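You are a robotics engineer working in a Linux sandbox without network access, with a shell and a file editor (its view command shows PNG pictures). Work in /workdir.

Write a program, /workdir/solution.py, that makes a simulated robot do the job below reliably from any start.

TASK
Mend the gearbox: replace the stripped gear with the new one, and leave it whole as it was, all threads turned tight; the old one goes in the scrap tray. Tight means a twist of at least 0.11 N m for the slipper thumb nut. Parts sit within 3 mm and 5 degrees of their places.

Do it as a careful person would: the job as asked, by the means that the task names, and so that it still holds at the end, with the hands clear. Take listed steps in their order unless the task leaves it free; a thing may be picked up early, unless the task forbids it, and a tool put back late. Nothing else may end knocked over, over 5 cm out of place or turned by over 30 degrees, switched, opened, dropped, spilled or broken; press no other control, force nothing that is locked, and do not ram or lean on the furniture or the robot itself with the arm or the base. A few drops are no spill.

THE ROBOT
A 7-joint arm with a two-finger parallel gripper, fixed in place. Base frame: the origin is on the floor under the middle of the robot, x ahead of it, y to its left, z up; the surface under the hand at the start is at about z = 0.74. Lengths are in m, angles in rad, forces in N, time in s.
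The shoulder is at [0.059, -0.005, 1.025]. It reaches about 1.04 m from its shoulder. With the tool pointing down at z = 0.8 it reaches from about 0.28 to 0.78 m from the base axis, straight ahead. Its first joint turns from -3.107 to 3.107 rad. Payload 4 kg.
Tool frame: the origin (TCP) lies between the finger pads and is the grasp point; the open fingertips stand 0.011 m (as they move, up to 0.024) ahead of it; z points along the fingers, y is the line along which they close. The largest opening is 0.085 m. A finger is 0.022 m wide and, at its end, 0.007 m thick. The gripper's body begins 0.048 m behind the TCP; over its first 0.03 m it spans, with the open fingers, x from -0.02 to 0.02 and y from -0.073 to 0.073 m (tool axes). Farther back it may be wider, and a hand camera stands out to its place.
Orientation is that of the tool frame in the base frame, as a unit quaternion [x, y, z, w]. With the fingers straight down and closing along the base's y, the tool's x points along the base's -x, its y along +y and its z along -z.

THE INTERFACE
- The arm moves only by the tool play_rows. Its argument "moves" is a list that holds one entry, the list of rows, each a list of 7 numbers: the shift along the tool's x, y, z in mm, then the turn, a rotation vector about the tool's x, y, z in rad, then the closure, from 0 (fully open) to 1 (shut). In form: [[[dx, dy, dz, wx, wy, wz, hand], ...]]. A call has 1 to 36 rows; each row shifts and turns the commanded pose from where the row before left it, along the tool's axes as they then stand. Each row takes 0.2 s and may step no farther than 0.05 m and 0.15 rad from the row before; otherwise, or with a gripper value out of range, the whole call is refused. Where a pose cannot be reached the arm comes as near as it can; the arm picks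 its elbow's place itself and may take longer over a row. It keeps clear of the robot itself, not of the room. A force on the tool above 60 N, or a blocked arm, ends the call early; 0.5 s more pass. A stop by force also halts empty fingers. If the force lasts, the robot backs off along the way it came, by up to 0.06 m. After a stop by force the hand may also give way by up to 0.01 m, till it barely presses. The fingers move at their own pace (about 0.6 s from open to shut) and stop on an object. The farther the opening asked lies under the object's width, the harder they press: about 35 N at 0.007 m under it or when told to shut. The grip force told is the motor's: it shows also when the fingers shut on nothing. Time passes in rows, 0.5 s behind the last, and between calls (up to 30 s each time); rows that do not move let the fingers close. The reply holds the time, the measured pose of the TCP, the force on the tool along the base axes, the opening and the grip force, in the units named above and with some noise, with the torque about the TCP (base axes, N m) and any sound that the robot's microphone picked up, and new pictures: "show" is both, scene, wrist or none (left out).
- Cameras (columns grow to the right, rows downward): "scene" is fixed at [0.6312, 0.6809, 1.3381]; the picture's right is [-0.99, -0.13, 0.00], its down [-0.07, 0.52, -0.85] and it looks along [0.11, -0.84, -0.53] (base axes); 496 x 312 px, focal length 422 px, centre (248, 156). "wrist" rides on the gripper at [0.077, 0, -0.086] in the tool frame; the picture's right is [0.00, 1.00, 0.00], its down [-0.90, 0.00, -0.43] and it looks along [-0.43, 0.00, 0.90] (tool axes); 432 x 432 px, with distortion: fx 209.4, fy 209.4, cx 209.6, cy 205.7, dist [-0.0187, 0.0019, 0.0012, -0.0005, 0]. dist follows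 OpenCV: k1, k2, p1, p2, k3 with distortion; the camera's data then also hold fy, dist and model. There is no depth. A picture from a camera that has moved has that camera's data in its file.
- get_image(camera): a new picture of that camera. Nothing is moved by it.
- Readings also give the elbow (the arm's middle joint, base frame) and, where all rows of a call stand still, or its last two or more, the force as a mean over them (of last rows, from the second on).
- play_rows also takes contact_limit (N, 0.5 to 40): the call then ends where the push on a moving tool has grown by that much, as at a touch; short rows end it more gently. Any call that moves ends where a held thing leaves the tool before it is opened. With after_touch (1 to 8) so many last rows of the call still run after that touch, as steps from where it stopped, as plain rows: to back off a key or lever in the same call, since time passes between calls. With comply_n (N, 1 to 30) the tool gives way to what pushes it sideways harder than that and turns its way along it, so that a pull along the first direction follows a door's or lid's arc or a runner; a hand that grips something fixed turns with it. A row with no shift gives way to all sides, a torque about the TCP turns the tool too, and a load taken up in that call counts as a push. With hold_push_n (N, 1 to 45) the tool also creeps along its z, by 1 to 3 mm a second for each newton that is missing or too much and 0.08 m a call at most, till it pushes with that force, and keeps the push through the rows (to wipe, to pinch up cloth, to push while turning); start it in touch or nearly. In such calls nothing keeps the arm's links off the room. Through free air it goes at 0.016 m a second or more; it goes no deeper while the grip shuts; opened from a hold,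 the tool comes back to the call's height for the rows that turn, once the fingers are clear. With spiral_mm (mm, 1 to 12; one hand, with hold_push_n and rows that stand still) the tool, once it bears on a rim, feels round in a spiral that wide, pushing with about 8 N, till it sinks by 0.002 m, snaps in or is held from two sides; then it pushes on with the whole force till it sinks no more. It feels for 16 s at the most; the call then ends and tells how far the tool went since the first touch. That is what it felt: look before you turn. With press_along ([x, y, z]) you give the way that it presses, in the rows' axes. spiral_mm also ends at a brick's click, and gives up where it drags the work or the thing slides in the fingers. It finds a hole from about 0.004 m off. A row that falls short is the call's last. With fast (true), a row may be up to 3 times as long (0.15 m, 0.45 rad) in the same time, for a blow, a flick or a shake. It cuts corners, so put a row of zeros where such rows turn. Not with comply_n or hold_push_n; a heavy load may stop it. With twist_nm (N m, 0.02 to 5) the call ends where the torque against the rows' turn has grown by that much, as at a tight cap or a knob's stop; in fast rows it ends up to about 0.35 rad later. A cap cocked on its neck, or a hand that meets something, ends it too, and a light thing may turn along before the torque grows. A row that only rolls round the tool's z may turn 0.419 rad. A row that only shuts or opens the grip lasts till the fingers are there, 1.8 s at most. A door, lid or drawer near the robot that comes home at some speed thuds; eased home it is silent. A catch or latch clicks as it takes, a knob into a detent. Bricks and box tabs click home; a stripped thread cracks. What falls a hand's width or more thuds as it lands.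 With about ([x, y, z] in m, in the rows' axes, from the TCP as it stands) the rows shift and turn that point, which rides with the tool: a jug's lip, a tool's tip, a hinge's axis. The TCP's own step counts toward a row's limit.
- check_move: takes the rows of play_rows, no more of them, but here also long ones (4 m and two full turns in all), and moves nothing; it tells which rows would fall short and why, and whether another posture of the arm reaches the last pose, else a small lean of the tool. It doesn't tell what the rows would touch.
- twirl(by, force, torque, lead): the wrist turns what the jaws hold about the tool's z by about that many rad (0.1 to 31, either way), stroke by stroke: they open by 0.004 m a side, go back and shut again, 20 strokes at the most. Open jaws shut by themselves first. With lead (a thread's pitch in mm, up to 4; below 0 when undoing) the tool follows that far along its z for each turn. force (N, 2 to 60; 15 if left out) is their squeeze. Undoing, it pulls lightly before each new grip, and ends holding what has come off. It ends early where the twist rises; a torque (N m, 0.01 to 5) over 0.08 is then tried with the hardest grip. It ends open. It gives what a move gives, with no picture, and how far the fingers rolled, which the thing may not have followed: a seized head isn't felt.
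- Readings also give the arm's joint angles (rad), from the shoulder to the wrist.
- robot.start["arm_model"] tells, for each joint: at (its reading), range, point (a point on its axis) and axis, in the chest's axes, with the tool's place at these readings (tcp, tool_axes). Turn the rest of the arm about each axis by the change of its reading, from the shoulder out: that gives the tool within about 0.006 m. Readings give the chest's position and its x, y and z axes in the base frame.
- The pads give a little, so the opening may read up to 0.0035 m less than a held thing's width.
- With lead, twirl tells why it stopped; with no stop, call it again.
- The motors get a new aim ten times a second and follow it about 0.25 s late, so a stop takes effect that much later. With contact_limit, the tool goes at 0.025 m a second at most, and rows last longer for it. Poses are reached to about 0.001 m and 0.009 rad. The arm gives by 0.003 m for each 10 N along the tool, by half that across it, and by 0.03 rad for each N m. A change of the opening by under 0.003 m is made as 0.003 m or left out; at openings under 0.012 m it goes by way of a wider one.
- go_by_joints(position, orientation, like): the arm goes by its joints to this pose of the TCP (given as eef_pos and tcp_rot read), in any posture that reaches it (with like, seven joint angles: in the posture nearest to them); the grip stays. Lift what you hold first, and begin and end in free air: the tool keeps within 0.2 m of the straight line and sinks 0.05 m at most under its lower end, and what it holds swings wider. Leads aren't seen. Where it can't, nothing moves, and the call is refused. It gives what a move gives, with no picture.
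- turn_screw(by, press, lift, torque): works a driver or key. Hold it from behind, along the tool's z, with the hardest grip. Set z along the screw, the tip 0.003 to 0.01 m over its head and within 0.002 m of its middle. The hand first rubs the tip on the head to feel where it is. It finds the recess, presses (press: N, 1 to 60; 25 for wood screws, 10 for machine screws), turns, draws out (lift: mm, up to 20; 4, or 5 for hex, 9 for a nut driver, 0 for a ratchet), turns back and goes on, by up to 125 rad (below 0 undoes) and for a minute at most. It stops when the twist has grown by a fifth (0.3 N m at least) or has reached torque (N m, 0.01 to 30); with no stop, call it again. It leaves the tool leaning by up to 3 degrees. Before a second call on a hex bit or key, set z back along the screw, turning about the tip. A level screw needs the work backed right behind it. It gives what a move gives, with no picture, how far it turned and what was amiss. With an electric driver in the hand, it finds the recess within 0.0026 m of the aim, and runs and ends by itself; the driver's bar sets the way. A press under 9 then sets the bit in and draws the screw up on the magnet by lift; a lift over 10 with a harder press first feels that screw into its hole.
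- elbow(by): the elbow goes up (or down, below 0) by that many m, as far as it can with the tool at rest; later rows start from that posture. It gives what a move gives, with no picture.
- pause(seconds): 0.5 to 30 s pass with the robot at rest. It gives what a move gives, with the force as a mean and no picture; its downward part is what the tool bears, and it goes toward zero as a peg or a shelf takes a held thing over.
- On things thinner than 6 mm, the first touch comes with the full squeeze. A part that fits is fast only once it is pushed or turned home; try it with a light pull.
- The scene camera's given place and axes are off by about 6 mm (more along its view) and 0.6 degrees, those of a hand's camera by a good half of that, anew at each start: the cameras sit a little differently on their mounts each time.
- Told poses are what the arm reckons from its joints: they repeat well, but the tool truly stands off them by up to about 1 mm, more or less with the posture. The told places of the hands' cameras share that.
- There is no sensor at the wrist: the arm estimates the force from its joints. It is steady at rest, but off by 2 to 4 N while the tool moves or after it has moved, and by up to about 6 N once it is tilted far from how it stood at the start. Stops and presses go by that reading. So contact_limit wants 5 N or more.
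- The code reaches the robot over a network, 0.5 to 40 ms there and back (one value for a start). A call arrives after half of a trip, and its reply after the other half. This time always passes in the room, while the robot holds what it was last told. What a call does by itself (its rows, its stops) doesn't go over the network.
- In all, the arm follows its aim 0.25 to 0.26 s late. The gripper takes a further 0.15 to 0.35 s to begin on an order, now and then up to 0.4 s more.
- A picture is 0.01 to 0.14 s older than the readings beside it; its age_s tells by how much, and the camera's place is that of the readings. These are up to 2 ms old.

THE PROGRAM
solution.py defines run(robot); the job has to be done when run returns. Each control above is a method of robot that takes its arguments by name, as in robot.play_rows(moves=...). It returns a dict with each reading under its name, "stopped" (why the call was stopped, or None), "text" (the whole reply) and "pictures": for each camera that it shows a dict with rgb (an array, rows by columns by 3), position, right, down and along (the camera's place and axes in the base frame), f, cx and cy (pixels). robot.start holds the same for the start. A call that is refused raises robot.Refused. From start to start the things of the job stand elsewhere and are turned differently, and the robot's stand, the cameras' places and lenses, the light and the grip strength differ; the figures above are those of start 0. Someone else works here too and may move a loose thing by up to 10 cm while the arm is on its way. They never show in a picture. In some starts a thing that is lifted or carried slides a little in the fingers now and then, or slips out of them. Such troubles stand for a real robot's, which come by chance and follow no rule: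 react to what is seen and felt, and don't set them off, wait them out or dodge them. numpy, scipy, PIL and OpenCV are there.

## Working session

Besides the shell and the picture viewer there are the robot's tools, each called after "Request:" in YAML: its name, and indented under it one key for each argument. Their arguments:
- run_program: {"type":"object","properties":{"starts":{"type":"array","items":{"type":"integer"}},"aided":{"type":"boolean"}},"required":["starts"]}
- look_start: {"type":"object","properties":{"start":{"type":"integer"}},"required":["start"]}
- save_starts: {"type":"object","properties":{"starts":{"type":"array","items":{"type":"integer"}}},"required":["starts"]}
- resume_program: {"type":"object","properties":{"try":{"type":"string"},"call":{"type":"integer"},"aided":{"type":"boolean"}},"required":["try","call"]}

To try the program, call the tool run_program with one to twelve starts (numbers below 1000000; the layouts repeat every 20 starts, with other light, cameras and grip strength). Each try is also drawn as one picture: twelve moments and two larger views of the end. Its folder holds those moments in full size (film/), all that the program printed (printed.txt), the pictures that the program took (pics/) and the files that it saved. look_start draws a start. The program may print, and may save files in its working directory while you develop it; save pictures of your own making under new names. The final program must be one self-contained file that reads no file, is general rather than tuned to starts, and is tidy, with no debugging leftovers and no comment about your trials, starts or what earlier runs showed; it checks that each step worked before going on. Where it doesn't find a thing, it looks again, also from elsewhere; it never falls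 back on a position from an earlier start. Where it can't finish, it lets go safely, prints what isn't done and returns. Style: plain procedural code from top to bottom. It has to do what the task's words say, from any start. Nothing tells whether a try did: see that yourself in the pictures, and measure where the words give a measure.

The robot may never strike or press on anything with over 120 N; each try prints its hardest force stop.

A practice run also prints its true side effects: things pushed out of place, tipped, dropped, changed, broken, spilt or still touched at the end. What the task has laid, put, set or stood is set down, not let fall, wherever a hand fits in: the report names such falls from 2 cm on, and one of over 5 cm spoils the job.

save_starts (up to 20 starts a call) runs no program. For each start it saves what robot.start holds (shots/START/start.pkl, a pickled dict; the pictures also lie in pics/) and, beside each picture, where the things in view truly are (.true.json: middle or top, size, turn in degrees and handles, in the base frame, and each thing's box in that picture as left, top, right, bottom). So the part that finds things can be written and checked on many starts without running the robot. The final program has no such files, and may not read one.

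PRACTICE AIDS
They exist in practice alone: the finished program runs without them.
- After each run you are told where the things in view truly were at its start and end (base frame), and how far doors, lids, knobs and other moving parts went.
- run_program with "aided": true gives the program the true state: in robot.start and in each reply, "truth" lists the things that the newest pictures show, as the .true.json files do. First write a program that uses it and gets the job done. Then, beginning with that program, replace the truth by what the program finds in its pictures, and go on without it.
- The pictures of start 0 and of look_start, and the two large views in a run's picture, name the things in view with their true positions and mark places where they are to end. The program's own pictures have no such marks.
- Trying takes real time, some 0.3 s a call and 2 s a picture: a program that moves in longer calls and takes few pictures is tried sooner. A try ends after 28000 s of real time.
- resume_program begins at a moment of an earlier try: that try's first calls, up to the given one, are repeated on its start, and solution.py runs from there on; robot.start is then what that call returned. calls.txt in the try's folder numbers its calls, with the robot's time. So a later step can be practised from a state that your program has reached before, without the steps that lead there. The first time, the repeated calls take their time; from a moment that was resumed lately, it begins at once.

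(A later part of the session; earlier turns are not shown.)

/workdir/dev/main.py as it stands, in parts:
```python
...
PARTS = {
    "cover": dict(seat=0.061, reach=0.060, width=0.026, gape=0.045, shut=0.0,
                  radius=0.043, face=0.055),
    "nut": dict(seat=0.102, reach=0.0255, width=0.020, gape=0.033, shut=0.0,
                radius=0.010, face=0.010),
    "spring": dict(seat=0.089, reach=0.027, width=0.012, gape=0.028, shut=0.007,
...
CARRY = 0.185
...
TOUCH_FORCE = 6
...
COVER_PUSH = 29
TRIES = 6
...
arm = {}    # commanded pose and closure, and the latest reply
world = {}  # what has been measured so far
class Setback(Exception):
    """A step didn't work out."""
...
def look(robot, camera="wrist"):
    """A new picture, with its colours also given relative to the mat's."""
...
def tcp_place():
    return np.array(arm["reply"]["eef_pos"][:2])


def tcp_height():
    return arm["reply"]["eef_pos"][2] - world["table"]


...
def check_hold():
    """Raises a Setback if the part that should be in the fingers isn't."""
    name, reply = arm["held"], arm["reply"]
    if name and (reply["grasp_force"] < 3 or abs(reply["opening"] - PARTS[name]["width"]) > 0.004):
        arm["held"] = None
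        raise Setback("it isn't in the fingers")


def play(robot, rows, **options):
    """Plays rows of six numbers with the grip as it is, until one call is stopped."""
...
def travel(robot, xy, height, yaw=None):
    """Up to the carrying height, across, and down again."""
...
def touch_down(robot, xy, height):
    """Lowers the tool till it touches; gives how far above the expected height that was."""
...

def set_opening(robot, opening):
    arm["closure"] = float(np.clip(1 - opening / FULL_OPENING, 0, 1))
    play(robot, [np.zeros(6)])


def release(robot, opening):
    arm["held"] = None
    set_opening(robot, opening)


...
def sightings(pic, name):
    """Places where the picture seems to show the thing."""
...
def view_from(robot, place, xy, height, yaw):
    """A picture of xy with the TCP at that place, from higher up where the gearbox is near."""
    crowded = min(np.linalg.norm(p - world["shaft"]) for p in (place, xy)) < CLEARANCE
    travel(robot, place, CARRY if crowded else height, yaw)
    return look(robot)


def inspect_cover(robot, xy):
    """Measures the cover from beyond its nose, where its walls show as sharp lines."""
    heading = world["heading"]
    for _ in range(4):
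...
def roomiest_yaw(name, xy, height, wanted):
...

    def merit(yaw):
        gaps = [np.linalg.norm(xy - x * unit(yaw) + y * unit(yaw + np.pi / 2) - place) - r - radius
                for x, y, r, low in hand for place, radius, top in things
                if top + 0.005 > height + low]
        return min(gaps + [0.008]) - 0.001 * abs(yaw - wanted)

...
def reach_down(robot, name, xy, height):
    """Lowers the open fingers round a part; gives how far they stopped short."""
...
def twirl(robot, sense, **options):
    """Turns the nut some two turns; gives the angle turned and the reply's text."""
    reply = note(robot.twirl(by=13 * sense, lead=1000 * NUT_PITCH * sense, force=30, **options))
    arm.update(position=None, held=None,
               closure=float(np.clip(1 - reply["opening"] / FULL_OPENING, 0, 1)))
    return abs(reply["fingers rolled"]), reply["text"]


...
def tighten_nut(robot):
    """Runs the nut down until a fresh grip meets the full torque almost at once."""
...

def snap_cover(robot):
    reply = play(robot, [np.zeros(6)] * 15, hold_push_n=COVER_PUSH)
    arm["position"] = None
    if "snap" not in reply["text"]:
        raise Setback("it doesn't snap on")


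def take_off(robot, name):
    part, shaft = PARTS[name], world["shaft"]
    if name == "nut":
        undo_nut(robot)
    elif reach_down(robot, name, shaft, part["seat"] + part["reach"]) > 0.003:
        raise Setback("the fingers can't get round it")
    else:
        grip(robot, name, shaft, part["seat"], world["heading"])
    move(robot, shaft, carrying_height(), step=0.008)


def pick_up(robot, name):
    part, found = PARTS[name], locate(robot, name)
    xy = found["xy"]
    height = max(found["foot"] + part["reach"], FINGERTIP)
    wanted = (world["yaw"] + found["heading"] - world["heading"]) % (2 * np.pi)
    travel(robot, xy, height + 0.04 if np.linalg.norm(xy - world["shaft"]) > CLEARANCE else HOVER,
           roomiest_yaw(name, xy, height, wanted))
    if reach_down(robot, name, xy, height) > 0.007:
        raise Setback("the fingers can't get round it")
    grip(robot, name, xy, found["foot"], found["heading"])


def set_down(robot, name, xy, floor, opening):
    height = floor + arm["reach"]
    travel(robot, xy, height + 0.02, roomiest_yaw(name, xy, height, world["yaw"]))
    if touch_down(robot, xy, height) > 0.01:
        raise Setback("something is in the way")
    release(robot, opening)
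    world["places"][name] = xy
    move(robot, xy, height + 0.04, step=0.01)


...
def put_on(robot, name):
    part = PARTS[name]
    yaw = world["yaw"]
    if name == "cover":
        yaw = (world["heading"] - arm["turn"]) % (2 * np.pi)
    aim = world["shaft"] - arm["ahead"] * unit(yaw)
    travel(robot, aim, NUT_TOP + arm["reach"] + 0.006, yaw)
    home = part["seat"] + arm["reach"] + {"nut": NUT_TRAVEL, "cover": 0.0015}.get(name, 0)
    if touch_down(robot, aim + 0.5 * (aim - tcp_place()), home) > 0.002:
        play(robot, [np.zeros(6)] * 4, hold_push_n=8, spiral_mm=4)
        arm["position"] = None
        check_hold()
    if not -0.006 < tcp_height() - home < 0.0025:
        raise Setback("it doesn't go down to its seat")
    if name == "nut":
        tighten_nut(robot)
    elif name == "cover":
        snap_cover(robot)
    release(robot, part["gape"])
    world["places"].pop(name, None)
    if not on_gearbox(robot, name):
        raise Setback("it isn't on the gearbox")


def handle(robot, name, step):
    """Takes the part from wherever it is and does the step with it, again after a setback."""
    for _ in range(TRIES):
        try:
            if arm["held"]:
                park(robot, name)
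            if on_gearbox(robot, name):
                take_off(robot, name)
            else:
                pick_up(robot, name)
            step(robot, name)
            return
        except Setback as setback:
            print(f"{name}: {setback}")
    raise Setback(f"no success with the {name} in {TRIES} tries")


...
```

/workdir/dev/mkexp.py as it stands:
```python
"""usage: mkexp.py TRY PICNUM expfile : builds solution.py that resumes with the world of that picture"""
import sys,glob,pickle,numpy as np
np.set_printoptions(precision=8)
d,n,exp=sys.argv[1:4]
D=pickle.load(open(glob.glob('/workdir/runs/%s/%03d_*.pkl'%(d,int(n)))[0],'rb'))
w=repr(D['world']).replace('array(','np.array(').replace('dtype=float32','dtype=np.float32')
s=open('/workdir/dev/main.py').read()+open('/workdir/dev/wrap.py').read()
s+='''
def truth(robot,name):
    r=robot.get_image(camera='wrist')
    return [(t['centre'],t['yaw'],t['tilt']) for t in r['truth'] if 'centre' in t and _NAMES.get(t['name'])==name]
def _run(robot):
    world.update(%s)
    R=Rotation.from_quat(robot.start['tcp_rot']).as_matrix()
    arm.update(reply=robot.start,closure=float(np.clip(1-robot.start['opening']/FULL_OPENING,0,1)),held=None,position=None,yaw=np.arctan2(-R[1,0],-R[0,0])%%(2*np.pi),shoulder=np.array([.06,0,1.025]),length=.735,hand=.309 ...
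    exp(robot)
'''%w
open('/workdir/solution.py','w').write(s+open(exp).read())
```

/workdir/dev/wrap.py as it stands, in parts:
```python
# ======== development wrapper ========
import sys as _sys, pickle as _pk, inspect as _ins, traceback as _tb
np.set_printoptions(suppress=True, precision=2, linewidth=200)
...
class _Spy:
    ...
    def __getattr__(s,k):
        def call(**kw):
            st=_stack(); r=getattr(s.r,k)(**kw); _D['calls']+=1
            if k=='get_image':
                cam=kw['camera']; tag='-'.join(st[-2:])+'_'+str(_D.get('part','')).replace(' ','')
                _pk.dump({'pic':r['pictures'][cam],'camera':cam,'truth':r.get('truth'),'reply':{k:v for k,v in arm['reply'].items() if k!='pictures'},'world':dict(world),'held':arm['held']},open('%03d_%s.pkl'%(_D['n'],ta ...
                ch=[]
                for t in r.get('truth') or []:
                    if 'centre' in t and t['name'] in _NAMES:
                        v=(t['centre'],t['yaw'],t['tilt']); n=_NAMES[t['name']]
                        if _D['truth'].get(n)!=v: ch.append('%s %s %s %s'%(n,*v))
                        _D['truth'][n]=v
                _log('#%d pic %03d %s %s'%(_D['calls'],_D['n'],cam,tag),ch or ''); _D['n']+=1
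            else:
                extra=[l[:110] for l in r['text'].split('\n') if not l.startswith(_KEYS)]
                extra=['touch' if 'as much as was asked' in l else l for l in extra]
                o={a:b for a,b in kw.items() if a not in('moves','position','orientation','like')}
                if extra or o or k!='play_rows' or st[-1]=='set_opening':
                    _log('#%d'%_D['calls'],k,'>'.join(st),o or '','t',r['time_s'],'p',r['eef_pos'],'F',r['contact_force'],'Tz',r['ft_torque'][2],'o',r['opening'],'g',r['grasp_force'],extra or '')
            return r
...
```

```bash
cd /workdir; cat > dev/lg.sh <<'E'
#!/bin/bash
sed -n "$2" /workdir/runs/$1/log.txt | grep -v "on_gearbox>set_op\|reach_down>set_op\|regain_pose>go\|roomiest" | sed -E "s/ Tz \S+| t \S+|np.float64|array|play_rows |'//g; s/stopped in row ([0-9]+): the held thing left the tool.*/LEFT row \1/" | cut -c1-${3:-200}
E
chmod +x dev/lg.sh
for s in 22 25 27 32; do echo "### $s"; grep -B2 -A3 '!!' runs/014_start$s/log.txt | grep -v "on_gearbox>set_op\|regain_pose>go\|roomiest" | sed -E "s/ Tz \S+| t \S+|np.float64|array|play_rows |'//g; s/stopped in row ([0-9]+): the held thing left the tool.*/LEFT row \1/" | cut -c1-200; done; echo 26; dev/lg.sh 014_start26 '/spring put_on/,+22p'; echo 29;  dev/lg.sh 014_start29 '/nut put_on/,/cover put_on/p' 250
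```

```text
### 22
   ahead 0.03 turn -180.0
#99 take_off>move  p [0.5892, -0.1005, 0.8918] F [-0.7, -1.2, -1.2] o 0.0 g 22.9 [LEFT row 7
   !! #99 check_hold it isnt in the fingers [0.5892, -0.1005, 0.8918] 0.0 22.9 LEFT row 7
#104 pic 017 wrist on_gearbox_plate 
### 25
#70 park>set_down>travel>move  p [0.5136, -0.0983, 0.7989] F [-1.9, 1.0, 1.2] o 0.0 g 32.1 [LEFT row 6
   !! #70 check_hold it isnt in the fingers [0.5136, -0.0983, 0.7989] 0.0 32.1 LEFT row 6
#77 pic 014 wrist on_gearbox_nut [nut [0.513, -0.099, 0.745] 135.0 0]
--
   ahead 0.22 turn -180.0
#126 take_off>move  p [0.6392, -0.0503, 0.8852] F [-0.9, 1.6, 1.0] o 0.0 g 33.0 [LEFT row 6
   !! #126 check_hold it isnt in the fingers [0.6392, -0.0503, 0.8852] 0.0 33.0 LEFT row 6
#131 pic 022 wrist on_gearbox_plate [plate [0.64, -0.05, 0.823] -91.0 0]
--
#238 pick_up>reach_down>move {contact_limit: 8} p [0.5246, -0.1595, 0.7669] F [-2.2, 1.6, 0.3] o 0.0285 g 0.1 
#239 pick_up>grip>set_opening  p [0.5246, -0.1595, 0.7669] F [-2.2, 1.7, 0.3] o 0.0064 g 0.2 
   !! #239 check_hold it isnt in the fingers [0.5246, -0.1595, 0.7669] 0.0064 0.2 None []
#244 pic 042 wrist on_gearbox_spring [spring [0.557, -0.074, 0.746] -91.0 0]
    on_gearbox False
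### 27
#201 pick_up>reach_down>move {contact_limit: 8} p [0.5822, 0.1379, 0.7665] F [0.0, -0.6, 0.0] o 0.0283 g 0.1 
#202 pick_up>grip>set_opening  p [0.5822, 0.1379, 0.7666] F [-0.1, -0.7, 0.0] o 0.0067 g 0.1 
   !! #202 check_hold it isnt in the fingers [0.5822, 0.1379, 0.7666] 0.0067 0.1 None []
#207 pic 036 wrist on_gearbox_spring [spring [0.61, 0.189, 0.746] -103.0 0]
    on_gearbox False
### 32
#222 pick_up>reach_down>move {contact_limit: 8} p [0.5634, -0.0519, 0.7654] F [-0.4, -0.2, 0.4] o 0.0332 g 0.1 
#223 pick_up>grip>set_opening  p [0.5634, -0.0519, 0.7654] F [-0.4, -0.2, 0.3] o 0.0 g 25.4 
   !! #223 check_hold it isnt in the fingers [0.5634, -0.0519, 0.7654] 0.0 25.4 None []
#228 pic 039 wrist on_gearbox_nut [nut [0.576, -0.124, 0.745] 106.0 0]
    on_gearbox False
26
== spring put_on
#192 pic 033 wrist on_gearbox_spring 
    on_gearbox False
#196 pic 034 wrist inspect-view_from_spring 
   inspect spring {xy: ([469.42, 173.45]), foot: (0.0), fit: np.float32(971.09), heading: (-89.99)}
#201 pick_up>reach_down>move {contact_limit: 8} p [0.4696, 0.1734, 0.7869] F [-0.8, 0.1, 3.9] o 0.0279 g 0.1 [touch]
#202 pick_up>reach_down>move {contact_limit: 8} p [0.4696, 0.1737, 0.7867] F [0.3, 1.6, 3.2] o 0.0284 g 0.0 [touch]
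   !! #202 pick_up the fingers cant get round it [0.4696, 0.1737, 0.7867] 0.0284 0.0 stopped in row 3: the force on the tool changed by as much as was asked; the commanded pose now lies on the rows li
#207 pic 035 wrist on_gearbox_spring 
    on_gearbox False
#211 pic 036 wrist inspect-view_from_spring 
   inspect spring {xy: ([469.17, 173.45]), foot: (0.0), fit: np.float32(989.1), heading: (-89.99)}
#216 pick_up>reach_down>move {contact_limit: 8} p [0.4695, 0.1739, 0.7869] F [-1.1, 1.7, 2.7] o 0.0284 g 0.1 [touch]
#217 pick_up>reach_down>move {contact_limit: 8} p [0.4699, 0.1738, 0.7868] F [-2.3, 2.0, 2.3] o 0.0279 g 0.0 [touch]
   !! #217 pick_up the fingers cant get round it [0.4699, 0.1738, 0.7868] 0.0279 0.0 stopped in row 3: the force on the tool changed by as much as was asked; the commanded pose now lies on the rows li
#222 pic 037 wrist on_gearbox_spring 
29
== nut put_on
#217 pic 037 wrist on_gearbox_nut 
    on_gearbox False
#221 pic 038 wrist inspect-view_from_nut 
   inspect nut {xy: ([ 630.99, -128.82]), foot: (0.0), fit: np.float32(986.13), heading: (-90.22)}
#226 pick_up>reach_down>move {contact_limit: 8} p [0.632, -0.1292, 0.7658] F [0.1, 0.1, -0.3] o 0.0331 g 0.0 
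#227 pick_up>grip>set_opening  p [0.632, -0.1292, 0.7658] F [0.0, 0.2, -0.2] o 0.0194 g 38.6 
   ahead 0.37 turn -180.0
#231 put_on>touch_down>move {contact_limit: 6} p [0.7403, -0.0507, 0.8731] F [0.0, 2.7, -0.2] o 0.0194 g 38.8 [touch]
    touch_down 0.6
#232 twirl put_on>tighten_nut>twirl {by: 13, lead: 0.8, force: 30, torque: 0.22} p [0.7394, -0.0523, 0.8737] F [-1.0, 1.2, 1.5] o 0.0 g 31.6 [fingers rolled: 1.047, strokes: 1, stopped: the grip shut on nothing]
#237 put_on>tighten_nut>reach_for_nut>reach_down>move {contact_limit: 8} p [0.7397, -0.0497, 0.872] F [-1.0, -0.8, 1.8] o 0.0327 g 0.1 
#238 twirl put_on>tighten_nut>twirl {by: 13, lead: 0.8, force: 30, torque: 0.22} p [0.7398, -0.05, 0.8746] F [-1.5, 0.4, -1.7] o 0.0 g 31.5 [fingers rolled: 1.047, strokes: 1, stopped: the grip shut on nothing]
#243 put_on>tighten_nut>reach_for_nut>reach_down>move {contact_limit: 8} p [0.7401, -0.0496, 0.8717] F [-0.3, 2.2, 0.5] o 0.0327 g 0.0 
#244 twirl put_on>tighten_nut>twirl {by: 13, lead: 0.8, force: 30, torque: 0.22} p [0.7392, -0.0494, 0.8736] F [1.3, -0.4, 0.3] o 0.0 g 30.6 [fingers rolled: 0.0, strokes: 0, stopped: the jaws are shut, and hold nothing]
#249 put_on>tighten_nut>reach_for_nut>reach_down>move {contact_limit: 8} p [0.7397, -0.0499, 0.8716] F [0.0, 1.1, 1.3] o 0.0327 g 0.0 
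#250 twirl put_on>tighten_nut>twirl {by: 13, lead: 0.8, force: 30, torque: 0.22} p [0.7391, -0.0504, 0.8734] F [-0.9, 1.0, 0.5] o 0.0099 g 0.0 [fingers rolled: 0.454, strokes: 2, stopped: it turns too hard, or the strokes slip, at about 0.12 N m]
#255 put_on>tighten_nut>reach_for_nut>reach_down>move {contact_limit: 8} p [0.7404, -0.0495, 0.8717] F [0.0, 1.9, 1.4] o 0.0327 g 0.1 
#256 twirl put_on>tighten_nut>twirl {by: 13, lead: 0.8, force: 30, torque: 0.22} p [0.7395, -0.0496, 0.8735] F [0.0, 1.7, 0.4] o 0.0 g 31.2 [fingers rolled: 0.0, strokes: 0, stopped: the jaws are shut, and hold nothing]
#261 put_on>tighten_nut>reach_for_nut>reach_down>move {contact_limit: 8} p [0.7403, -0.0499, 0.8713] F [-0.1, 0.5, -0.3] o 0.0327 g 0.1 
#262 twirl put_on>tighten_nut>twirl {by: 13, lead: 0.8, force: 30, torque: 0.22} p [0.7403, -0.0499, 0.8705] F [-0.1, -0.2, -0.6] o 0.0103 g 0.0 [fingers rolled: 2.269, strokes: 4, stopped: the twist at the wrist rose to the torque asked for]
#267 put_on>tighten_nut>reach_for_nut>reach_down>move {contact_limit: 8} p [0.7402, -0.0496, 0.8711] F [0.0, 0.1, -0.4] o 0.0331 g 0.1 
#268 twirl put_on>tighten_nut>twirl {by: 13, lead: 0.8, force: 30, torque: 0.22} p [0.7395, -0.0504, 0.8708] F [0.6, 1.3, -0.3] o 0.0103 g 0.1 [fingers rolled: 7.54, strokes: 5]
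#273 put_on>tighten_nut>reach_for_nut>reach_down>move {contact_limit: 8} p [0.7399, -0.0498, 0.8702] F [0.3, 0.9, -0.1] o 0.0334 g 0.0 
#274 twirl put_on>tighten_nut>twirl {by: 13, lead: 0.8, force: 30, torque: 0.22} p [0.7395, -0.0498, 0.8704] F [-1.3, 1.3, -0.4] o 0.011 g 0.1 [fingers rolled: 11.03, strokes: 6, stopped: it turns too hard, or the strokes slip, at about 0.17 N m]
#279 put_on>tighten_nut>reach_for_nut>reach_down>move {contact_limit: 8} p [0.74, -0.0497, 0.8687] F [-0.1, 0.4, -0.6] o 0.0331 g 0.1 
   !! #279 put_on it doesnt come tight [0.74, -0.0497, 0.8687] 0.0331 0.1 None []
#282 pic 039 wrist on_gearbox_nut [nut [0.819, -0.125, 0.745] 150.0 0]
    on_gearbox False
#286 pic 040 wrist inspect-view_from_nut 
   inspect nut None
#290 pic 041 wrist locate-candidates_nut 
#291 pic 042 scene locate-candidates_nut 
#295 pic 043 wrist inspect-view_from_nut 
   inspect nut {xy: ([ 818.8 , -124.77]), foot: (0.0), fit: np.float32(978.69), heading: (-90.22)}
#300 pick_up>reach_down>move {contact_limit: 8} p [0.8197, -0.1253, 0.766] F [-0.1, 0.2, -0.6] o 0.0331 g 0.1 
#301 pick_up>grip>set_opening  p [0.8197, -0.1253, 0.7665] F [0.4, 1.4, 1.2] o 0.0205 g 38.7 
   ahead 0.52 turn -180.0
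#305 put_on>touch_down>move {contact_limit: 6} p [0.7398, -0.0511, 0.8734] F [-0.7, 0.0, 1.2] o 0.0201 g 38.7 [touch]
    touch_down 0.2
#306 twirl put_on>tighten_nut>twirl {by: 13, lead: 0.8, force: 30, torque: 0.22} p [0.7403, -0.0498, 0.8725] F [0.6, 1.9, 0.3] o 0.0308 g 0.0 [fingers rolled: 13.003, strokes: 5]
#311 put_on>tighten_nut>reach_for_nut>reach_down>move {contact_limit: 8} p [0.7401, -0.0496, 0.8699] F [-0.6, -1.0, 1.1] o 0.0338 g 0.0 
#312 twirl put_on>tighten_nut>twirl {by: 13, lead: 0.8, force: 30, torque: 0.22} p [0.7401, -0.0503, 0.8686] F [0.4, 0.0, 1.4] o 0.0304 g 0.0 [fingers rolled: 13.003, strokes: 5]
#317 put_on>tighten_nut>reach_for_nut>reach_down>move {contact_limit: 8} p [0.7398, -0.0496, 0.8681] F [-0.8, 1.6, 1.6] o 0.0334 g 0.2 
#318 twirl put_on>tighten_nut>twirl {by: 13, lead: 0.8, force: 30, torque: 0.22} p [0.7401, -0.0501, 0.8677] F [0.0, 0.8, -1.6] o 0.0296 g 0.0 [fingers rolled: 11.903, strokes: 6, stopped: the twist at the wrist rose to the torque asked for]
#323 put_on>tighten_nut>reach_for_nut>reach_down>move {contact_limit: 8} p [0.7401, -0.0496, 0.8672] F [0.5, 0.1, 1.0] o 0.0334 g 0.0 
#324 twirl put_on>tighten_nut>twirl {by: 13, lead: 0.8, force: 30, torque: 0.22} p [0.7399, -0.0503, 0.8672] F [-0.7, 1.4, -0.1] o 0.0304 g 0.1 [fingers rolled: 0.314, strokes: 2, stopped: the twist at the wrist rose to the torque asked for]
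#325 put_on>release>set_opening  p [0.7399, -0.0503, 0.8673] F [-0.6, 1.5, -0.1] o 0.0334 g 0.0 
#330 pic 044 wrist put_on-on_gearbox_nut [nut [0.74, -0.05, 0.847] 116.0 0]
    on_gearbox True
== cover put_on
```

```bash
cd /workdir; grep -h "cover \[" runs/014_start26/log.txt | cut -c1-170 | head; python - <<'E'
import glob,re
for part in ('new gear','plate','spring','nut','cover'):
    out=[]
    for d in sorted(glob.glob('/workdir/runs/01[34]*')):
        t=open(d+'/log.txt').read()
        m=re.search(r'== %s put_on(.*?)(\n==|$)'%part,t,re.S)
        if m: out+=[d.split('start')[1]+':'+x for x in re.findall(r'put_on>touch_down[^\n]*\n    touch_down (\S+)',m.group(1))]
    print(part,' '.join(out))
E
grep -h "survey {" runs/014*/log.txt | sed -E "s/np.float64|array|'//g"
cat > dev/x2.py <<'E'
def exp(robot):
    arm.update(closure=1.0,held='nut',reach=.026)
    print('shaft',world['shaft']*1e3,robot.start['eef_pos'],robot.start['contact_force'],truth(robot,'nut'))
    r=play(robot,[np.zeros(6)]*5); print(r['eef_pos'],r['contact_force'],truth(robot,'nut'))
    r=play(robot,[np.zeros(6)]*8,hold_push_n=6); print(r['eef_pos'],r['contact_force'],truth(robot,'nut'))
    r=play(robot,[[0,0,0,0,0,.2]]*5,hold_push_n=6); print(r['eef_pos'],r['contact_force'],truth(robot,'nut'),r['text'][-100:])
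    release(robot,.033); print(truth(robot,'nut'))
    r=play(robot,[np.zeros(6)]*5); print(truth(robot,'nut'))
E
python dev/mkexp.py 014_start29 38 dev/x2.py
```

```text
#2 pic 000 wrist survey-find_gearbox_ ['new gear [0.575, 0.205, 0.761] -90.0 0', 'plate [0.59, 0.05, 0.823] -90.0 0', 'nut [0.59, 0.05, 0.847] -90.0 0', 'cover [0.59, 0.0
#35 pic 011 wrist park-free_spot_cover ['cover [0.59, 0.042, 0.889] -90.0 0']
#46 pic 012 wrist on_gearbox_nut ['cover [0.458, 0.072, 0.767] -90.0 0']
#171 pic 031 wrist inspect-view_from_plate ['cover [0.51, 0.142, 0.767] -86.0 0']
#252 pic 041 wrist on_gearbox_spring ['cover [0.51, 0.142, 0.767] -85.0 0']
new gear 0:-0.3 10:0.2 14:0.1 18:0.0 21:20.5 21:-0.2 4:0.2 8:0.1 9:0.1 22:0.1 23:-0.1 24:0.1 25:0.5 26:0.0 27:0.2 28:0.0 29:0.0 30:0.1 31:0.4 32:-0.1 33:0.3
plate 0:-0.2 10:18.9 14:-0.6 18:-1.9 21:-1.9 4:-0.3 8:30.2 9:-0.1 22:-0.4 23:-0.2 24:-0.6 25:-0.6 26:30.3 27:-0.1 28:-0.5 29:30.2 30:0.1 31:0.4 32:-0.2 33:18.7
spring 0:-0.5 10:-0.7 14:-1.4 18:-0.7 21:-2.6 21:-0.1 4:-1.4 8:-0.4 9:-1.0 22:-1.2 23:-1.4 24:-1.3 25:-1.9 27:-0.9 28:-0.9 29:-0.5 30:18.8 31:-1.3 32:-1.1 33:-0.7
nut 0:-0.2 10:-0.2 14:1.1 18:-0.2 21:-0.4 4:-0.2 8:1.9 9:-0.8 22:-0.3 23:-0.6 24:-0.1 25:-0.1 27:0.0 28:-0.6 29:0.6 29:0.2 30:-0.2 31:-0.1 32:-0.8 33:-0.1
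cover 0:-0.6 10:-0.4 14:-1.1 18:-0.4 21:-0.2 4:-0.4 8:-0.2 9:-0.1 22:-0.6 23:-0.3 24:-0.5 25:-0.2 27:-0.6 28:-0.4 29:-0.4 30:-0.2 31:0.0 32:-0.2 33:-0.4
   survey {table: (739.8), mount: ([ 2.83,  2.83,  0.  , -0.13,  1.22, -4.41]), shaft: ([ 589.41, -100.27])} -90.24202626012621
   survey {table: (739.9), mount: ([0.31, 3.28, 2.07, 0.64, 0.63, 6.16]), shaft: ([739.81, -49.94])} -90.20335568226184
   survey {table: (739.6), mount: ([ 1.77,  0.24, -1.86,  0.21,  0.63, -0.54]), shaft: ([739.47,   0.09])} -89.73944761120411
   survey {table: (739.9), mount: ([-0.55, -0.22, -4.46, -0.03, -0.53,  6.22]), shaft: ([639.6 , -49.98])} -90.00312819703053
   survey {table: (740.2), mount: ([-3.57,  2.61,  4.41, -0.57, -0.73,  5.82]), shaft: ([589.81,  49.26])} -89.98226933769656
   survey {table: (739.9), mount: ([-1.22, -2.04,  5.06,  0.35, -0.38, -8.77]), shaft: ([689.11,   0.2 ])} -89.96709542780614
   survey {table: (739.9), mount: ([-0.56,  2.83, -6.93, -0.6 , -0.38,  0.08]), shaft: ([740.04,  49.  ])} -90.27222611332472
   survey {table: (739.7), mount: ([-4.62,  1.83,  1.66, -1.7 , -1.77, -1.34]), shaft: ([740.14, -49.71])} -90.21753819216575
   survey {table: (741.0), mount: ([ 3.52, -0.07,  8.5 ,  0.36,  0.93, -4.54]), shaft: ([590. ,  -0.3])} -89.95263582980051
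   survey {table: (741.0), mount: ([-3.79, -1.55,  0.29, -0.29, -0.35, -1.56]), shaft: ([ 590.38, -100.17])} -90.15737772201355
   survey {table: (740.0), mount: ([-0.18,  2.86, -7.27, -0.36, -0.18,  1.46]), shaft: ([689.52,   0.5 ])} -89.30120859929579
   survey {table: (739.5), mount: ([ 0.48, -0.11,  1.78,  0.14,  0.05, -1.24]), shaft: ([590.19,  49.48])} -89.98552916346198
```

Request:
resume_program:
  try: "014_start29"
  call: 231
  aided: true

```text
start 29: the program ran to its end; ended at 558 s after 11 calls; force stops 0; side effects: none; picture: runs/015_start29/film.png
truly, at the start (base frame, m): new gear middle [0.725, 0.105, 0.761], turned -90.0 degrees; slipper plate middle [0.74, -0.05, 0.823], turned -90.0 degrees; slipper thumb nut middle [0.74, -0.05, 0.847], turned -90.0 degrees; gear cover middle [0.74, -0.058, 0.828], turned -90.0 degrees; stripped gear middle [0.74, -0.05, 0.815], turned -90.0 degrees; scrap tray top [0.73, -0.235, 0.744], turned -90.0 degrees; scrap tray middle [0.73, -0.235, 0.754], turned -90.0 degrees
truly, at the end (base frame, m): new gear middle [0.74, -0.05, 0.815], turned -90.0 degrees; slipper plate middle [0.74, -0.05, 0.823], turned -90.0 degrees; slipper spring middle [0.741, -0.05, 0.835], turned -90.0 degrees; slipper thumb nut middle [0.74, -0.05, 0.852], turned 78.0 degrees; gear cover middle [0.608, -0.03, 0.767], turned -90.0 degrees; stripped gear middle [0.732, -0.236, 0.747], turned -90.0 degrees; scrap tray top [0.73, -0.235, 0.744], turned -90.0 degrees; scrap tray middle [0.73, -0.235, 0.754], turned -90.0 degrees; leaflet middle [0.97, 0.008, 0.873], turned -69.0 degrees
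shaft [740.14 -49.71] [0.7403, -0.0508, 0.8731] [0.0, 2.7, -0.2] [([0.74, -0.05, 0.853], 134.0, 0)]
[0.7403, -0.0509, 0.8735] [-0.9, 3.2, -0.6] [([0.74, -0.05, 0.854], 134.0, 0)]
[0.74, -0.0506, 0.8717] [-5.2, 2.8, 6.1] [([0.74, -0.05, 0.852], 134.0, 0)]
[0.7394, -0.0504, 0.8715] [-7.0, 1.2, 5.8] [([0.74, -0.05, 0.852], 78.0, 0)] on: [-0.0005, 0.0001, 1.0248]
chest axes: [[1.0, 0.0, 0.0003], [0.0, 1.0, 0.0], [-0.0003, 0.0, 1.0]]
[([0.74, -0.05, 0.852], 78.0, 0)]
[([0.74, -0.05, 0.852], 78.0, 0)]
```

```bash
cd /workdir; python - <<'E'
s=open('dev/main.py').read()
s=s.replace('''    travel(robot, place, CARRY if crowded else height, yaw)
    return look(robot)
''','''    travel(robot, place, CARRY if crowded else height, yaw)
    pic = look(robot)
    for other in world["places"]:
        for seen in sightings(pic, other)[:1]:
            world["places"][other] = seen
    return pic
''')
s=s.replace('''def set_opening(robot, opening):''','''def bear_down(robot, force, seconds, **options):
    """Pushes along the tool with that force; gives the reply's text."""
    reply = play(robot, [np.zeros(6)] * int(5 * seconds), hold_push_n=force, **options)
    arm["position"] = None
    check_hold()
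    return reply["text"]


def set_opening(robot, opening):''')
a=s.index('def snap_cover'); b=s.index('def take_off(')
s=s[:a]+s[b:]
a=s.index('    if touch_down(robot, aim + 0.5'); b=s.index('    release(robot, part["gape"])\n    world["places"].pop')
s=s[:a]+'''    touch_down(robot, aim + 0.5 * (aim - tcp_place()), home)
    if name == "nut":
        bear_down(robot, TOUCH_FORCE, 2)
    if tcp_height() > home + 0.0015:
        bear_down(robot, 8, 1, spiral_mm=4)
    if not -0.006 < tcp_height() - home < 0.0015:
        raise Setback("it doesn't go down to its seat")
    if name == "nut":
        tighten_nut(robot)
    elif name == "cover" and "snap" not in bear_down(robot, COVER_PUSH, 3):
        raise Setback("it doesn't snap on")
'''+s[b:]
s=s.replace('''    return abs(reply["fingers rolled"]), reply["text"]''','''    if reply["opening"] < PARTS["nut"]["width"] - 0.004:
        raise Setback("it isn't between the fingers")
    return abs(reply["fingers rolled"]), reply["text"]''')
s=s.replace('''    def merit(yaw):''','''    def merit(yaw):
        blocked = sum(abs(np.sin(yaw - other)) < 0.6 for other in world["blocked"])''')
s=s.replace("return min(gaps + [0.008]) - 0.001 * abs(yaw - wanted)","return min(gaps + [0.008]) - 0.001 * abs(yaw - wanted) - 0.01 * blocked")
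s=s.replace('''    if reach_down(robot, name, xy, height) > 0.007:
''','''    if reach_down(robot, name, xy, height) > 0.007:
        world["blocked"].append(arm["yaw"])
''')
s=s.replace('''        raise Setback("something is in the way")''','''        world["blocked"].append(arm["yaw"])
        raise Setback("something is in the way")''')
s=s.replace('''    for _ in range(TRIES):
''','''    world["blocked"] = []
    for _ in range(TRIES):
''')
open('dev/main.py','w').write(s)
s=open('dev/wrap.py').read()
s=s.replace("'world':dict(world)","'world':_copy.deepcopy(world)").replace("import sys as _sys,","import copy as _copy, sys as _sys,")
open('dev/wrap.py','w').write(s)
E
cat dev/main.py dev/wrap.py > solution.py; python -c "import solution"
```

```text
(no output)
```

Request:
run_program:
  starts: [26,29,34,35,36,37,38,39,40,41,42,44]
  aided: true

```text
start 26: the program ran to its end; ended at 816 s after 274 calls; force stops 0; side effects: none; picture: runs/016_start26/film.png
truly, at the start (base frame, m): new gear middle [0.575, 0.205, 0.761], turned -90.0 degrees; slipper plate middle [0.59, 0.05, 0.823], turned -90.0 degrees; slipper thumb nut middle [0.59, 0.05, 0.847], turned -90.0 degrees; gear cover middle [0.59, 0.042, 0.828], turned -90.0 degrees; stripped gear middle [0.59, 0.05, 0.815], turned -90.0 degrees; scrap tray top [0.58, -0.135, 0.744], turned -90.0 degrees
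truly, at the end (base frame, m): new gear middle [0.59, 0.05, 0.815], turned -90.0 degrees; slipper plate middle [0.59, 0.05, 0.823], turned -90.0 degrees; slipper spring middle [0.59, 0.049, 0.835], turned -90.0 degrees; slipper thumb nut middle [0.59, 0.05, 0.847], turned 68.0 degrees; gear cover middle [0.59, 0.042, 0.828], turned -90.0 degrees; stripped gear middle [0.58, -0.136, 0.747], turned -90.0 degrees; scrap tray top [0.58, -0.135, 0.744], turned -90.0 degrees; scrap tray middle [0.58, -0.135, 0.754], turned -90.0 degrees
The gearbox is mended.

start 29: the program ran to its end; ended at 919 s after 333 calls; force stops 0; side effects: none; picture: runs/016_start29/film.png
truly, at the start (base frame, m): new gear middle [0.725, 0.105, 0.761], turned -90.0 degrees; slipper plate middle [0.74, -0.05, 0.823], turned -90.0 degrees; slipper thumb nut middle [0.74, -0.05, 0.847], turned -90.0 degrees; gear cover middle [0.74, -0.058, 0.828], turned -90.0 degrees; stripped gear middle [0.74, -0.05, 0.815], turned -90.0 degrees; scrap tray top [0.73, -0.235, 0.744], turned -90.0 degrees; scrap tray middle [0.73, -0.235, 0.754], turned -90.0 degrees
truly, at the end (base frame, m): new gear middle [0.74, -0.05, 0.815], turned -90.0 degrees; slipper plate middle [0.74, -0.05, 0.823], turned -90.0 degrees; slipper thumb nut middle [0.74, -0.05, 0.847], turned 97.0 degrees; gear cover middle [0.74, -0.058, 0.828], turned -90.0 degrees; stripped gear middle [0.729, -0.235, 0.747], turned -90.0 degrees; scrap tray top [0.73, -0.235, 0.744], turned -90.0 degrees; scrap tray middle [0.73, -0.235, 0.754], turned -90.0 degrees
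nut: it isn't in the fingers
cover: it doesn't snap on
The gearbox is mended.

start 34: the program ran to its end; ended at 839 s after 283 calls; force stops 0; side effects: none; picture: runs/016_start34/film.png
truly, at the start (base frame, m): new gear middle [0.675, 0.205, 0.761], turned -90.0 degrees; slipper plate middle [0.69, 0.05, 0.823], turned -90.0 degrees; slipper thumb nut middle [0.69, 0.05, 0.847], turned -90.0 degrees; gear cover middle [0.69, 0.042, 0.828], turned -90.0 degrees; stripped gear middle [0.69, 0.05, 0.815], turned -90.0 degrees; scrap tray top [0.776, 0.179, 0.744], turned 100.0 degrees
truly, at the end (base frame, m): new gear middle [0.69, 0.05, 0.815], turned -143.0 degrees; slipper plate middle [0.69, 0.05, 0.823], turned -90.0 degrees; slipper spring middle [0.69, 0.05, 0.835], turned -90.0 degrees; slipper thumb nut middle [0.69, 0.05, 0.847], turned 98.0 degrees; gear cover middle [0.69, 0.042, 0.828], turned -89.0 degrees; stripped gear middle [0.778, 0.179, 0.747], turned -90.0 degrees; scrap tray top [0.776, 0.179, 0.744], turned 100.0 degrees; scrap tray middle [0.776, 0.179, 0.754], turned 100.0 degrees
The gearbox is mended.

start 35: the program ran to its end; ended at 825 s after 279 calls; force stops 0; side effects: none; picture: runs/016_start35/film.png
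truly, at the start (base frame, m): new gear middle [0.675, 0.205, 0.761], turned -90.0 degrees; slipper plate middle [0.69, 0.05, 0.823], turned -90.0 degrees; slipper thumb nut middle [0.69, 0.05, 0.847], turned -90.0 degrees; gear cover middle [0.69, 0.042, 0.828], turned -90.0 degrees; stripped gear middle [0.69, 0.05, 0.815], turned -90.0 degrees; scrap tray top [0.68, -0.135, 0.744], turned -90.0 degrees
truly, at the end (base frame, m): new gear middle [0.69, 0.05, 0.815], turned -90.0 degrees; slipper plate middle [0.69, 0.05, 0.823], turned -89.0 degrees; slipper spring middle [0.689, 0.049, 0.835], turned -93.0 degrees; slipper thumb nut middle [0.69, 0.05, 0.847], turned 95.0 degrees; gear cover middle [0.69, 0.042, 0.828], turned -90.0 degrees; stripped gear middle [0.679, -0.136, 0.747], turned -90.0 degrees; scrap tray top [0.68, -0.135, 0.744], turned -90.0 degrees; scrap tray middle [0.68, -0.135, 0.754], turned -90.0 degrees
The gearbox is mended.

start 36: the program ran to its end; ended at 842 s after 297 calls; force stops 0; side effects: none; picture: runs/016_start36/film.png
truly, at the start (base frame, m): new gear middle [0.725, 0.155, 0.761], turned -90.0 degrees; slipper plate middle [0.74, 0.0, 0.823], turned -90.0 degrees; slipper thumb nut middle [0.74, 0.0, 0.847], turned -90.0 degrees; gear cover middle [0.74, -0.008, 0.828], turned -90.0 degrees; stripped gear middle [0.74, 0.0, 0.815], turned -90.0 degrees; scrap tray top [0.73, -0.185, 0.744], turned -90.0 degrees
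truly, at the end (base frame, m): new gear middle [0.74, 0.0, 0.815], turned -90.0 degrees; slipper plate middle [0.74, 0.0, 0.823], turned -91.0 degrees; slipper thumb nut middle [0.74, 0.0, 0.847], turned 98.0 degrees; gear cover middle [0.74, -0.008, 0.828], turned -89.0 degrees; stripped gear middle [0.731, -0.185, 0.747], turned -90.0 degrees; scrap tray top [0.73, -0.185, 0.744], turned -90.0 degrees; scrap tray middle [0.73, -0.185, 0.754], turned -90.0 degrees
The gearbox is mended.

start 37: the program ran to its end; ended at 888 s after 324 calls; force stops 0; side effects: none; picture: runs/016_start37/film.png
truly, at the start (base frame, m): new gear middle [0.675, 0.205, 0.761], turned -90.0 degrees; slipper plate middle [0.69, 0.05, 0.823], turned -90.0 degrees; slipper thumb nut middle [0.69, 0.05, 0.847], turned -90.0 degrees; gear cover middle [0.69, 0.042, 0.828], turned -90.0 degrees; stripped gear middle [0.69, 0.05, 0.815], turned -90.0 degrees; scrap tray top [0.68, -0.135, 0.744], turned -90.0 degrees
truly, at the end (base frame, m): new gear middle [0.69, 0.05, 0.815], turned -90.0 degrees; slipper plate middle [0.69, 0.05, 0.823], turned -89.0 degrees; slipper spring middle [0.689, 0.051, 0.835], turned -78.0 degrees; slipper thumb nut middle [0.69, 0.05, 0.847], turned 158.0 degrees; gear cover middle [0.69, 0.042, 0.828], turned -89.0 degrees; stripped gear middle [0.682, -0.137, 0.747], turned -90.0 degrees; scrap tray top [0.68, -0.135, 0.744], turned -90.0 degrees; scrap tray middle [0.68, -0.135, 0.754], turned -90.0 degrees
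nut: it isn't in the fingers
spring: it isn't in the fingers
The gearbox is mended.

start 38: the program ran to its end; ended at 814 s after 278 calls; force stops 0; side effects: none; picture: runs/016_start38/film.png
truly, at the start (base frame, m): new gear middle [0.625, 0.205, 0.761], turned -90.0 degrees; slipper plate middle [0.64, 0.05, 0.823], turned -90.0 degrees; slipper thumb nut middle [0.64, 0.05, 0.847], turned -90.0 degrees; gear cover middle [0.64, 0.042, 0.828], turned -90.0 degrees; stripped gear middle [0.64, 0.05, 0.815], turned -90.0 degrees; scrap tray top [0.63, -0.135, 0.744], turned -90.0 degrees; scrap tray middle [0.63, -0.135, 0.754], turned -90.0 degrees
truly, at the end (base frame, m): new gear middle [0.64, 0.05, 0.815], turned -90.0 degrees; slipper plate middle [0.64, 0.05, 0.823], turned -90.0 degrees; slipper spring middle [0.64, 0.048, 0.835], turned -91.0 degrees; slipper thumb nut middle [0.64, 0.05, 0.847], turned 98.0 degrees; gear cover middle [0.64, 0.042, 0.828], turned -90.0 degrees; stripped gear middle [0.631, -0.136, 0.747], turned -90.0 degrees; scrap tray top [0.63, -0.135, 0.744], turned -90.0 degrees; scrap tray middle [0.63, -0.135, 0.754], turned -90.0 degrees; leaflet middle [0.852, 0.042, 0.873], turned -104.0 degrees
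The gearbox is mended.

start 39: the program ran to its end; ended at 862 s after 298 calls; force stops 0; side effects: none; picture: runs/016_start39/film.png
truly, at the start (base frame, m): new gear middle [0.625, 0.055, 0.761], turned -90.0 degrees; slipper plate middle [0.64, -0.1, 0.823], turned -90.0 degrees; slipper thumb nut middle [0.64, -0.1, 0.847], turned -90.0 degrees; gear cover middle [0.64, -0.108, 0.828], turned -90.0 degrees; stripped gear middle [0.64, -0.1, 0.815], turned -90.0 degrees; scrap tray top [0.63, -0.285, 0.744], turned -90.0 degrees; leaflet middle [0.819, -0.019, 0.873], turned -91.0 degrees
truly, at the end (base frame, m): new gear middle [0.64, -0.101, 0.815], turned -90.0 degrees; slipper plate middle [0.64, -0.1, 0.823], turned -90.0 degrees; slipper spring middle [0.64, -0.099, 0.835], turned 98.0 degrees; slipper thumb nut middle [0.64, -0.1, 0.847], turned 95.0 degrees; gear cover middle [0.64, -0.108, 0.828], turned -89.0 degrees; stripped gear middle [0.63, -0.285, 0.747], turned -90.0 degrees; scrap tray top [0.63, -0.285, 0.744], turned -90.0 degrees; scrap tray middle [0.63, -0.285, 0.754], turned -90.0 degrees; leaflet middle [0.819, -0.019, 0.873], turned -91.0 degrees
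spring: it isn't in the fingers
The gearbox is mended.

start 40: the program ran to its end; ended at 828 s after 282 calls; force stops 0; side effects: none; picture: runs/016_start40/film.png
truly, at the start (base frame, m): new gear middle [0.725, 0.155, 0.761], turned -90.0 degrees; slipper plate middle [0.74, 0.0, 0.823], turned -90.0 degrees; slipper thumb nut middle [0.74, 0.0, 0.847], turned -90.0 degrees; gear cover middle [0.74, -0.008, 0.828], turned -90.0 degrees; stripped gear middle [0.74, 0.0, 0.815], turned -90.0 degrees; scrap tray top [0.73, -0.185, 0.744], turned -90.0 degrees; scrap tray middle [0.73, -0.185, 0.754], turned -90.0 degrees
truly, at the end (base frame, m): new gear middle [0.74, 0.0, 0.815], turned -90.0 degrees; slipper plate middle [0.74, 0.0, 0.823], turned -90.0 degrees; slipper thumb nut middle [0.74, 0.0, 0.847], turned 98.0 degrees; gear cover middle [0.74, -0.008, 0.828], turned -90.0 degrees; stripped gear middle [0.732, -0.185, 0.747], turned -90.0 degrees; scrap tray top [0.73, -0.185, 0.744], turned -90.0 degrees; scrap tray middle [0.73, -0.185, 0.754], turned -90.0 degrees
The gearbox is mended.

start 41: the program ran to its end; ended at 833 s after 278 calls; force stops 0; side effects: none; picture: runs/016_start41/film.png
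truly, at the start (base frame, m): new gear middle [0.625, 0.055, 0.761], turned -90.0 degrees; slipper plate middle [0.64, -0.1, 0.823], turned -90.0 degrees; slipper spring middle [0.64, -0.1, 0.835], turned -90.0 degrees; slipper thumb nut middle [0.64, -0.1, 0.847], turned -90.0 degrees; gear cover middle [0.64, -0.108, 0.828], turned -90.0 degrees; stripped gear middle [0.64, -0.1, 0.815], turned -90.0 degrees; scrap tray top [0.63, -0.285, 0.744], turned -90.0 degrees
truly, at the end (base frame, m): new gear middle [0.64, -0.1, 0.815], turned -90.0 degrees; slipper plate middle [0.64, -0.1, 0.823], turned -90.0 degrees; slipper spring middle [0.639, -0.099, 0.835], turned -91.0 degrees; slipper thumb nut middle [0.64, -0.1, 0.847], turned 97.0 degrees; gear cover middle [0.64, -0.108, 0.828], turned -91.0 degrees; stripped gear middle [0.63, -0.284, 0.747], turned -90.0 degrees; scrap tray top [0.63, -0.285, 0.744], turned -90.0 degrees; scrap tray middle [0.63, -0.285, 0.754], turned -90.0 degrees
The gearbox is mended.

start 42: the program ran to its end; ended at 1128 s after 497 calls; force stops 0; side effects: none; picture: runs/016_start42/film.png
truly, at the start (base frame, m): new gear middle [0.575, 0.055, 0.761], turned -90.0 degrees; slipper plate middle [0.59, -0.1, 0.823], turned -90.0 degrees; slipper thumb nut middle [0.59, -0.1, 0.847], turned -90.0 degrees; gear cover middle [0.59, -0.108, 0.828], turned -90.0 degrees; stripped gear middle [0.59, -0.1, 0.815], turned -90.0 degrees; scrap tray top [0.58, -0.285, 0.744], turned -90.0 degrees; scrap tray middle [0.58, -0.285, 0.754], turned -90.0 degrees
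truly, at the end (base frame, m): new gear middle [0.59, -0.1, 0.815], turned -90.0 degrees; slipper plate middle [0.59, -0.1, 0.823], turned -92.0 degrees; slipper spring middle [0.589, -0.101, 0.835], turned -91.0 degrees; slipper thumb nut middle [0.59, -0.1, 0.847], turned 65.0 degrees; gear cover middle [0.363, -0.109, 0.767], turned -88.0 degrees; stripped gear middle [0.579, -0.285, 0.747], turned -90.0 degrees; scrap tray top [0.58, -0.285, 0.744], turned -90.0 degrees; scrap tray middle [0.58, -0.285, 0.754], turned -90.0 degrees
cover: the cover wasn't found
cover: the cover wasn't found
cover: the cover wasn't found
cover: the cover wasn't found
cover: the cover wasn't found
cover: the cover wasn't found
Stopped: no success with the cover in 6 tries. Not done: put on the cover

start 44: the program ran to its end; ended at 832 s after 282 calls; force stops 0; side effects: none; picture: runs/016_start44/film.png
truly, at the start (base frame, m): new gear middle [0.725, 0.155, 0.761], turned -90.0 degrees; slipper plate middle [0.74, 0.0, 0.823], turned -90.0 degrees; slipper thumb nut middle [0.74, 0.0, 0.847], turned -90.0 degrees; gear cover middle [0.74, -0.008, 0.828], turned -90.0 degrees; stripped gear middle [0.74, 0.0, 0.815], turned -90.0 degrees; scrap tray top [0.73, -0.185, 0.744], turned -90.0 degrees
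truly, at the end (base frame, m): new gear middle [0.74, 0.0, 0.815], turned -90.0 degrees; slipper plate middle [0.74, -0.001, 0.823], turned -91.0 degrees; slipper thumb nut middle [0.74, 0.0, 0.847], turned 98.0 degrees; gear cover middle [0.74, -0.008, 0.828], turned -91.0 degrees; stripped gear middle [0.729, -0.185, 0.747], turned -90.0 degrees; scrap tray top [0.73, -0.185, 0.744], turned -90.0 degrees; scrap tray middle [0.73, -0.185, 0.754], turned -90.0 degrees
The gearbox is mended.
```

```bash
cd /workdir; cat > dev/sb.sh <<'E'
#!/bin/bash
for d in /workdir/runs/$1*; do grep -q '!!' $d/log.txt || continue; echo "### $(basename $d)"; grep -v "on_gearbox>set_op\|regain_pose>go\|roomiest\|reach_down>set_op" $d/log.txt | grep -m ${4:-4} -B${2:-1} -A${3:-1} '!!' | sed -E "s/ Tz \S+| t \S+|np.float64|array|play_rows |'//g; s/stopped in row ([0-9]+): the held thing left the tool.*/LEFT row \1/; s/ F \[[^]]*\]//" | cut -c1-170; done
E
dev/sb.sh 016 1 1 2; dev/lg.sh 016_start29 '/cover put_on/,+30p' 150; dev/lg.sh 016_start42 '/cover put_on/,+26p' 120
```

```text
### 016_start29
#70 park>set_down>travel>move  p [0.63, 0.029, 0.8246] o 0.0 g 31.2 [heard: thud, LEFT row 4
   !! #70 check_hold it isnt in the fingers [0.63, 0.029, 0.8246] 0.0 31.2 LEFT row 4
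#77 pic 014 wrist on_gearbox_nut [nut [0.629, 0.028, 0.745] 135.0 0]
--
#296 put_on>bear_down {hold_push_n: 29} p [0.7406, -0.0494, 0.8572] o 0.027 g 38.3 
   !! #296 put_on it doesnt snap on [0.7406, -0.0494, 0.8572] 0.027 38.3 None []
#300 pic 047 wrist park-free_spot_cover [cover [0.741, -0.057, 0.894] -86.0 2]
### 016_start37
#69 park>set_down>travel>move  p [0.5773, 0.1221, 0.8904] o 0.0 g 27.0 [heard: thud, LEFT row 8
   !! #69 check_hold it isnt in the fingers [0.5773, 0.1221, 0.8904] 0.0 27.0 LEFT row 8
#76 pic 014 wrist on_gearbox_nut [nut [0.599, 0.108, 0.745] 135.0 0]
--
#229 pick_up>grip>set_opening  p [0.5923, -0.0739, 0.7662] o 0.0069 g 0.0 
   !! #229 check_hold it isnt in the fingers [0.5923, -0.0739, 0.7662] 0.0069 0.0 None []
#234 pic 041 wrist on_gearbox_spring [spring [0.541, -0.057, 0.746] -80.0 0]
### 016_start39
#203 pick_up>grip>set_opening  p [0.5499, 0.0023, 0.7668] o 0.0067 g 0.1 
   !! #203 check_hold it isnt in the fingers [0.5499, 0.0023, 0.7668] 0.0067 0.1 None []
#208 pic 036 wrist on_gearbox_spring [spring [0.61, -0.004, 0.746] -86.0 0]
### 016_start42
#289 pic 048 wrist locate-candidates_cover 
   !! #289 pick_up the cover wasnt found [0.3095, -0.2193, 0.9649] 0.0504 0.0 None []
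#294 pic 049 wrist on_gearbox_cover 
--
#330 pic 058 wrist locate-candidates_cover 
   !! #330 pick_up the cover wasnt found [0.3095, -0.2188, 0.9639] 0.0504 0.1 None []
#335 pic 059 wrist on_gearbox_cover 
== cover put_on
#283 pic 045 wrist on_gearbox_cover 
    on_gearbox False
#287 pic 046 wrist inspect_cover-view_from_cover 
   inspect cover {xy: ([606.88, -68.92]), foot: (0.0), heading: (269.49)}
#290 pick_up>reach_down>move {contact_limit: 8} p [0.6067, -0.0689, 0.7996] F [-1.0, 1.6, 1.3] o 0.0456 g 0.1 
#291 pick_up>grip>set_opening  p [0.6067, -0.069, 0.7998] F [-1.0, 1.4, 2.4] o 0.0243 g 38.7 
   ahead 0.08 turn 180.0
#295 put_on>touch_down>move {contact_limit: 6} p [0.7403, -0.0491, 0.8596] F [1.0, 0.2, 2.8] o 0.027 g 38.2 [touch]
    touch_down -2.7
#296 put_on>bear_down {hold_push_n: 29} p [0.7406, -0.0494, 0.8572] F [-9.3, 2.5, 28.6] o 0.027 g 38.3 
   !! #296 put_on it doesnt snap on [0.7406, -0.0494, 0.8572] 0.027 38.3 None []
#300 pic 047 wrist park-free_spot_cover [cover [0.741, -0.057, 0.894] -86.0 2]
    free_spot [606.5 -68.5]
#304 park>set_down>touch_down>move {contact_limit: 6} p [0.6062, -0.068, 0.7926] F [-0.5, 1.4, -0.1] o 0.027 g 38.6 [touch]
    touch_down -7.2
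#305 park>set_down>release>set_opening  p [0.6062, -0.068, 0.7925] F [-0.4, 1.3, -0.4] o 0.0448 g 0.0 
#311 pic 048 wrist on_gearbox_cover [cover [0.607, -0.076, 0.767] -83.0 0]
    on_gearbox False
#315 pic 049 wrist inspect_cover-view_from_cover 
   inspect cover {xy: ([606.88, -68.44]), foot: (0.0), heading: (276.86)}
#318 pick_up>reach_down>move {contact_limit: 8} p [0.6069, -0.0683, 0.7995] F [-0.6, -0.2, 0.0] o 0.0448 g 0.2 
#319 pick_up>grip>set_opening  p [0.6072, -0.0682, 0.8002] F [0.3, 0.0, 1.2] o 0.0243 g 38.8 
== cover put_on
#257 pic 040 wrist on_gearbox_cover 
    on_gearbox False
#261 pic 041 wrist inspect_cover-view_from_cover [cover [0.363, -0.109, 0.767] -88.0 0]
   inspect cover None
#265 pic 042 wrist locate-candidates_cover 
#269 pic 043 wrist locate-candidates_cover 
#273 pic 044 wrist locate-candidates_cover 
#277 pic 045 wrist locate-candidates_cover 
#281 pic 046 wrist locate-candidates_cover 
#285 pic 047 wrist inspect_cover-view_from_cover 
   inspect cover None
#289 pic 048 wrist locate-candidates_cover 
   !! #289 pick_up the cover wasnt found [0.3095, -0.2193, 0.9649] 0.0504 0.0 None []
#294 pic 049 wrist on_gearbox_cover 
    on_gearbox False
#298 pic 050 wrist inspect_cover-view_from_cover 
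   inspect cover None
#302 pic 051 wrist locate-candidates_cover 
#306 pic 052 wrist locate-candidates_cover 
#310 pic 053 wrist inspect_cover-view_from_cover 
   inspect cover None
#314 pic 054 wrist locate-candidates_cover 
#318 pic 055 wrist locate-candidates_cover 
#322 pic 056 wrist locate-candidates_cover 
```

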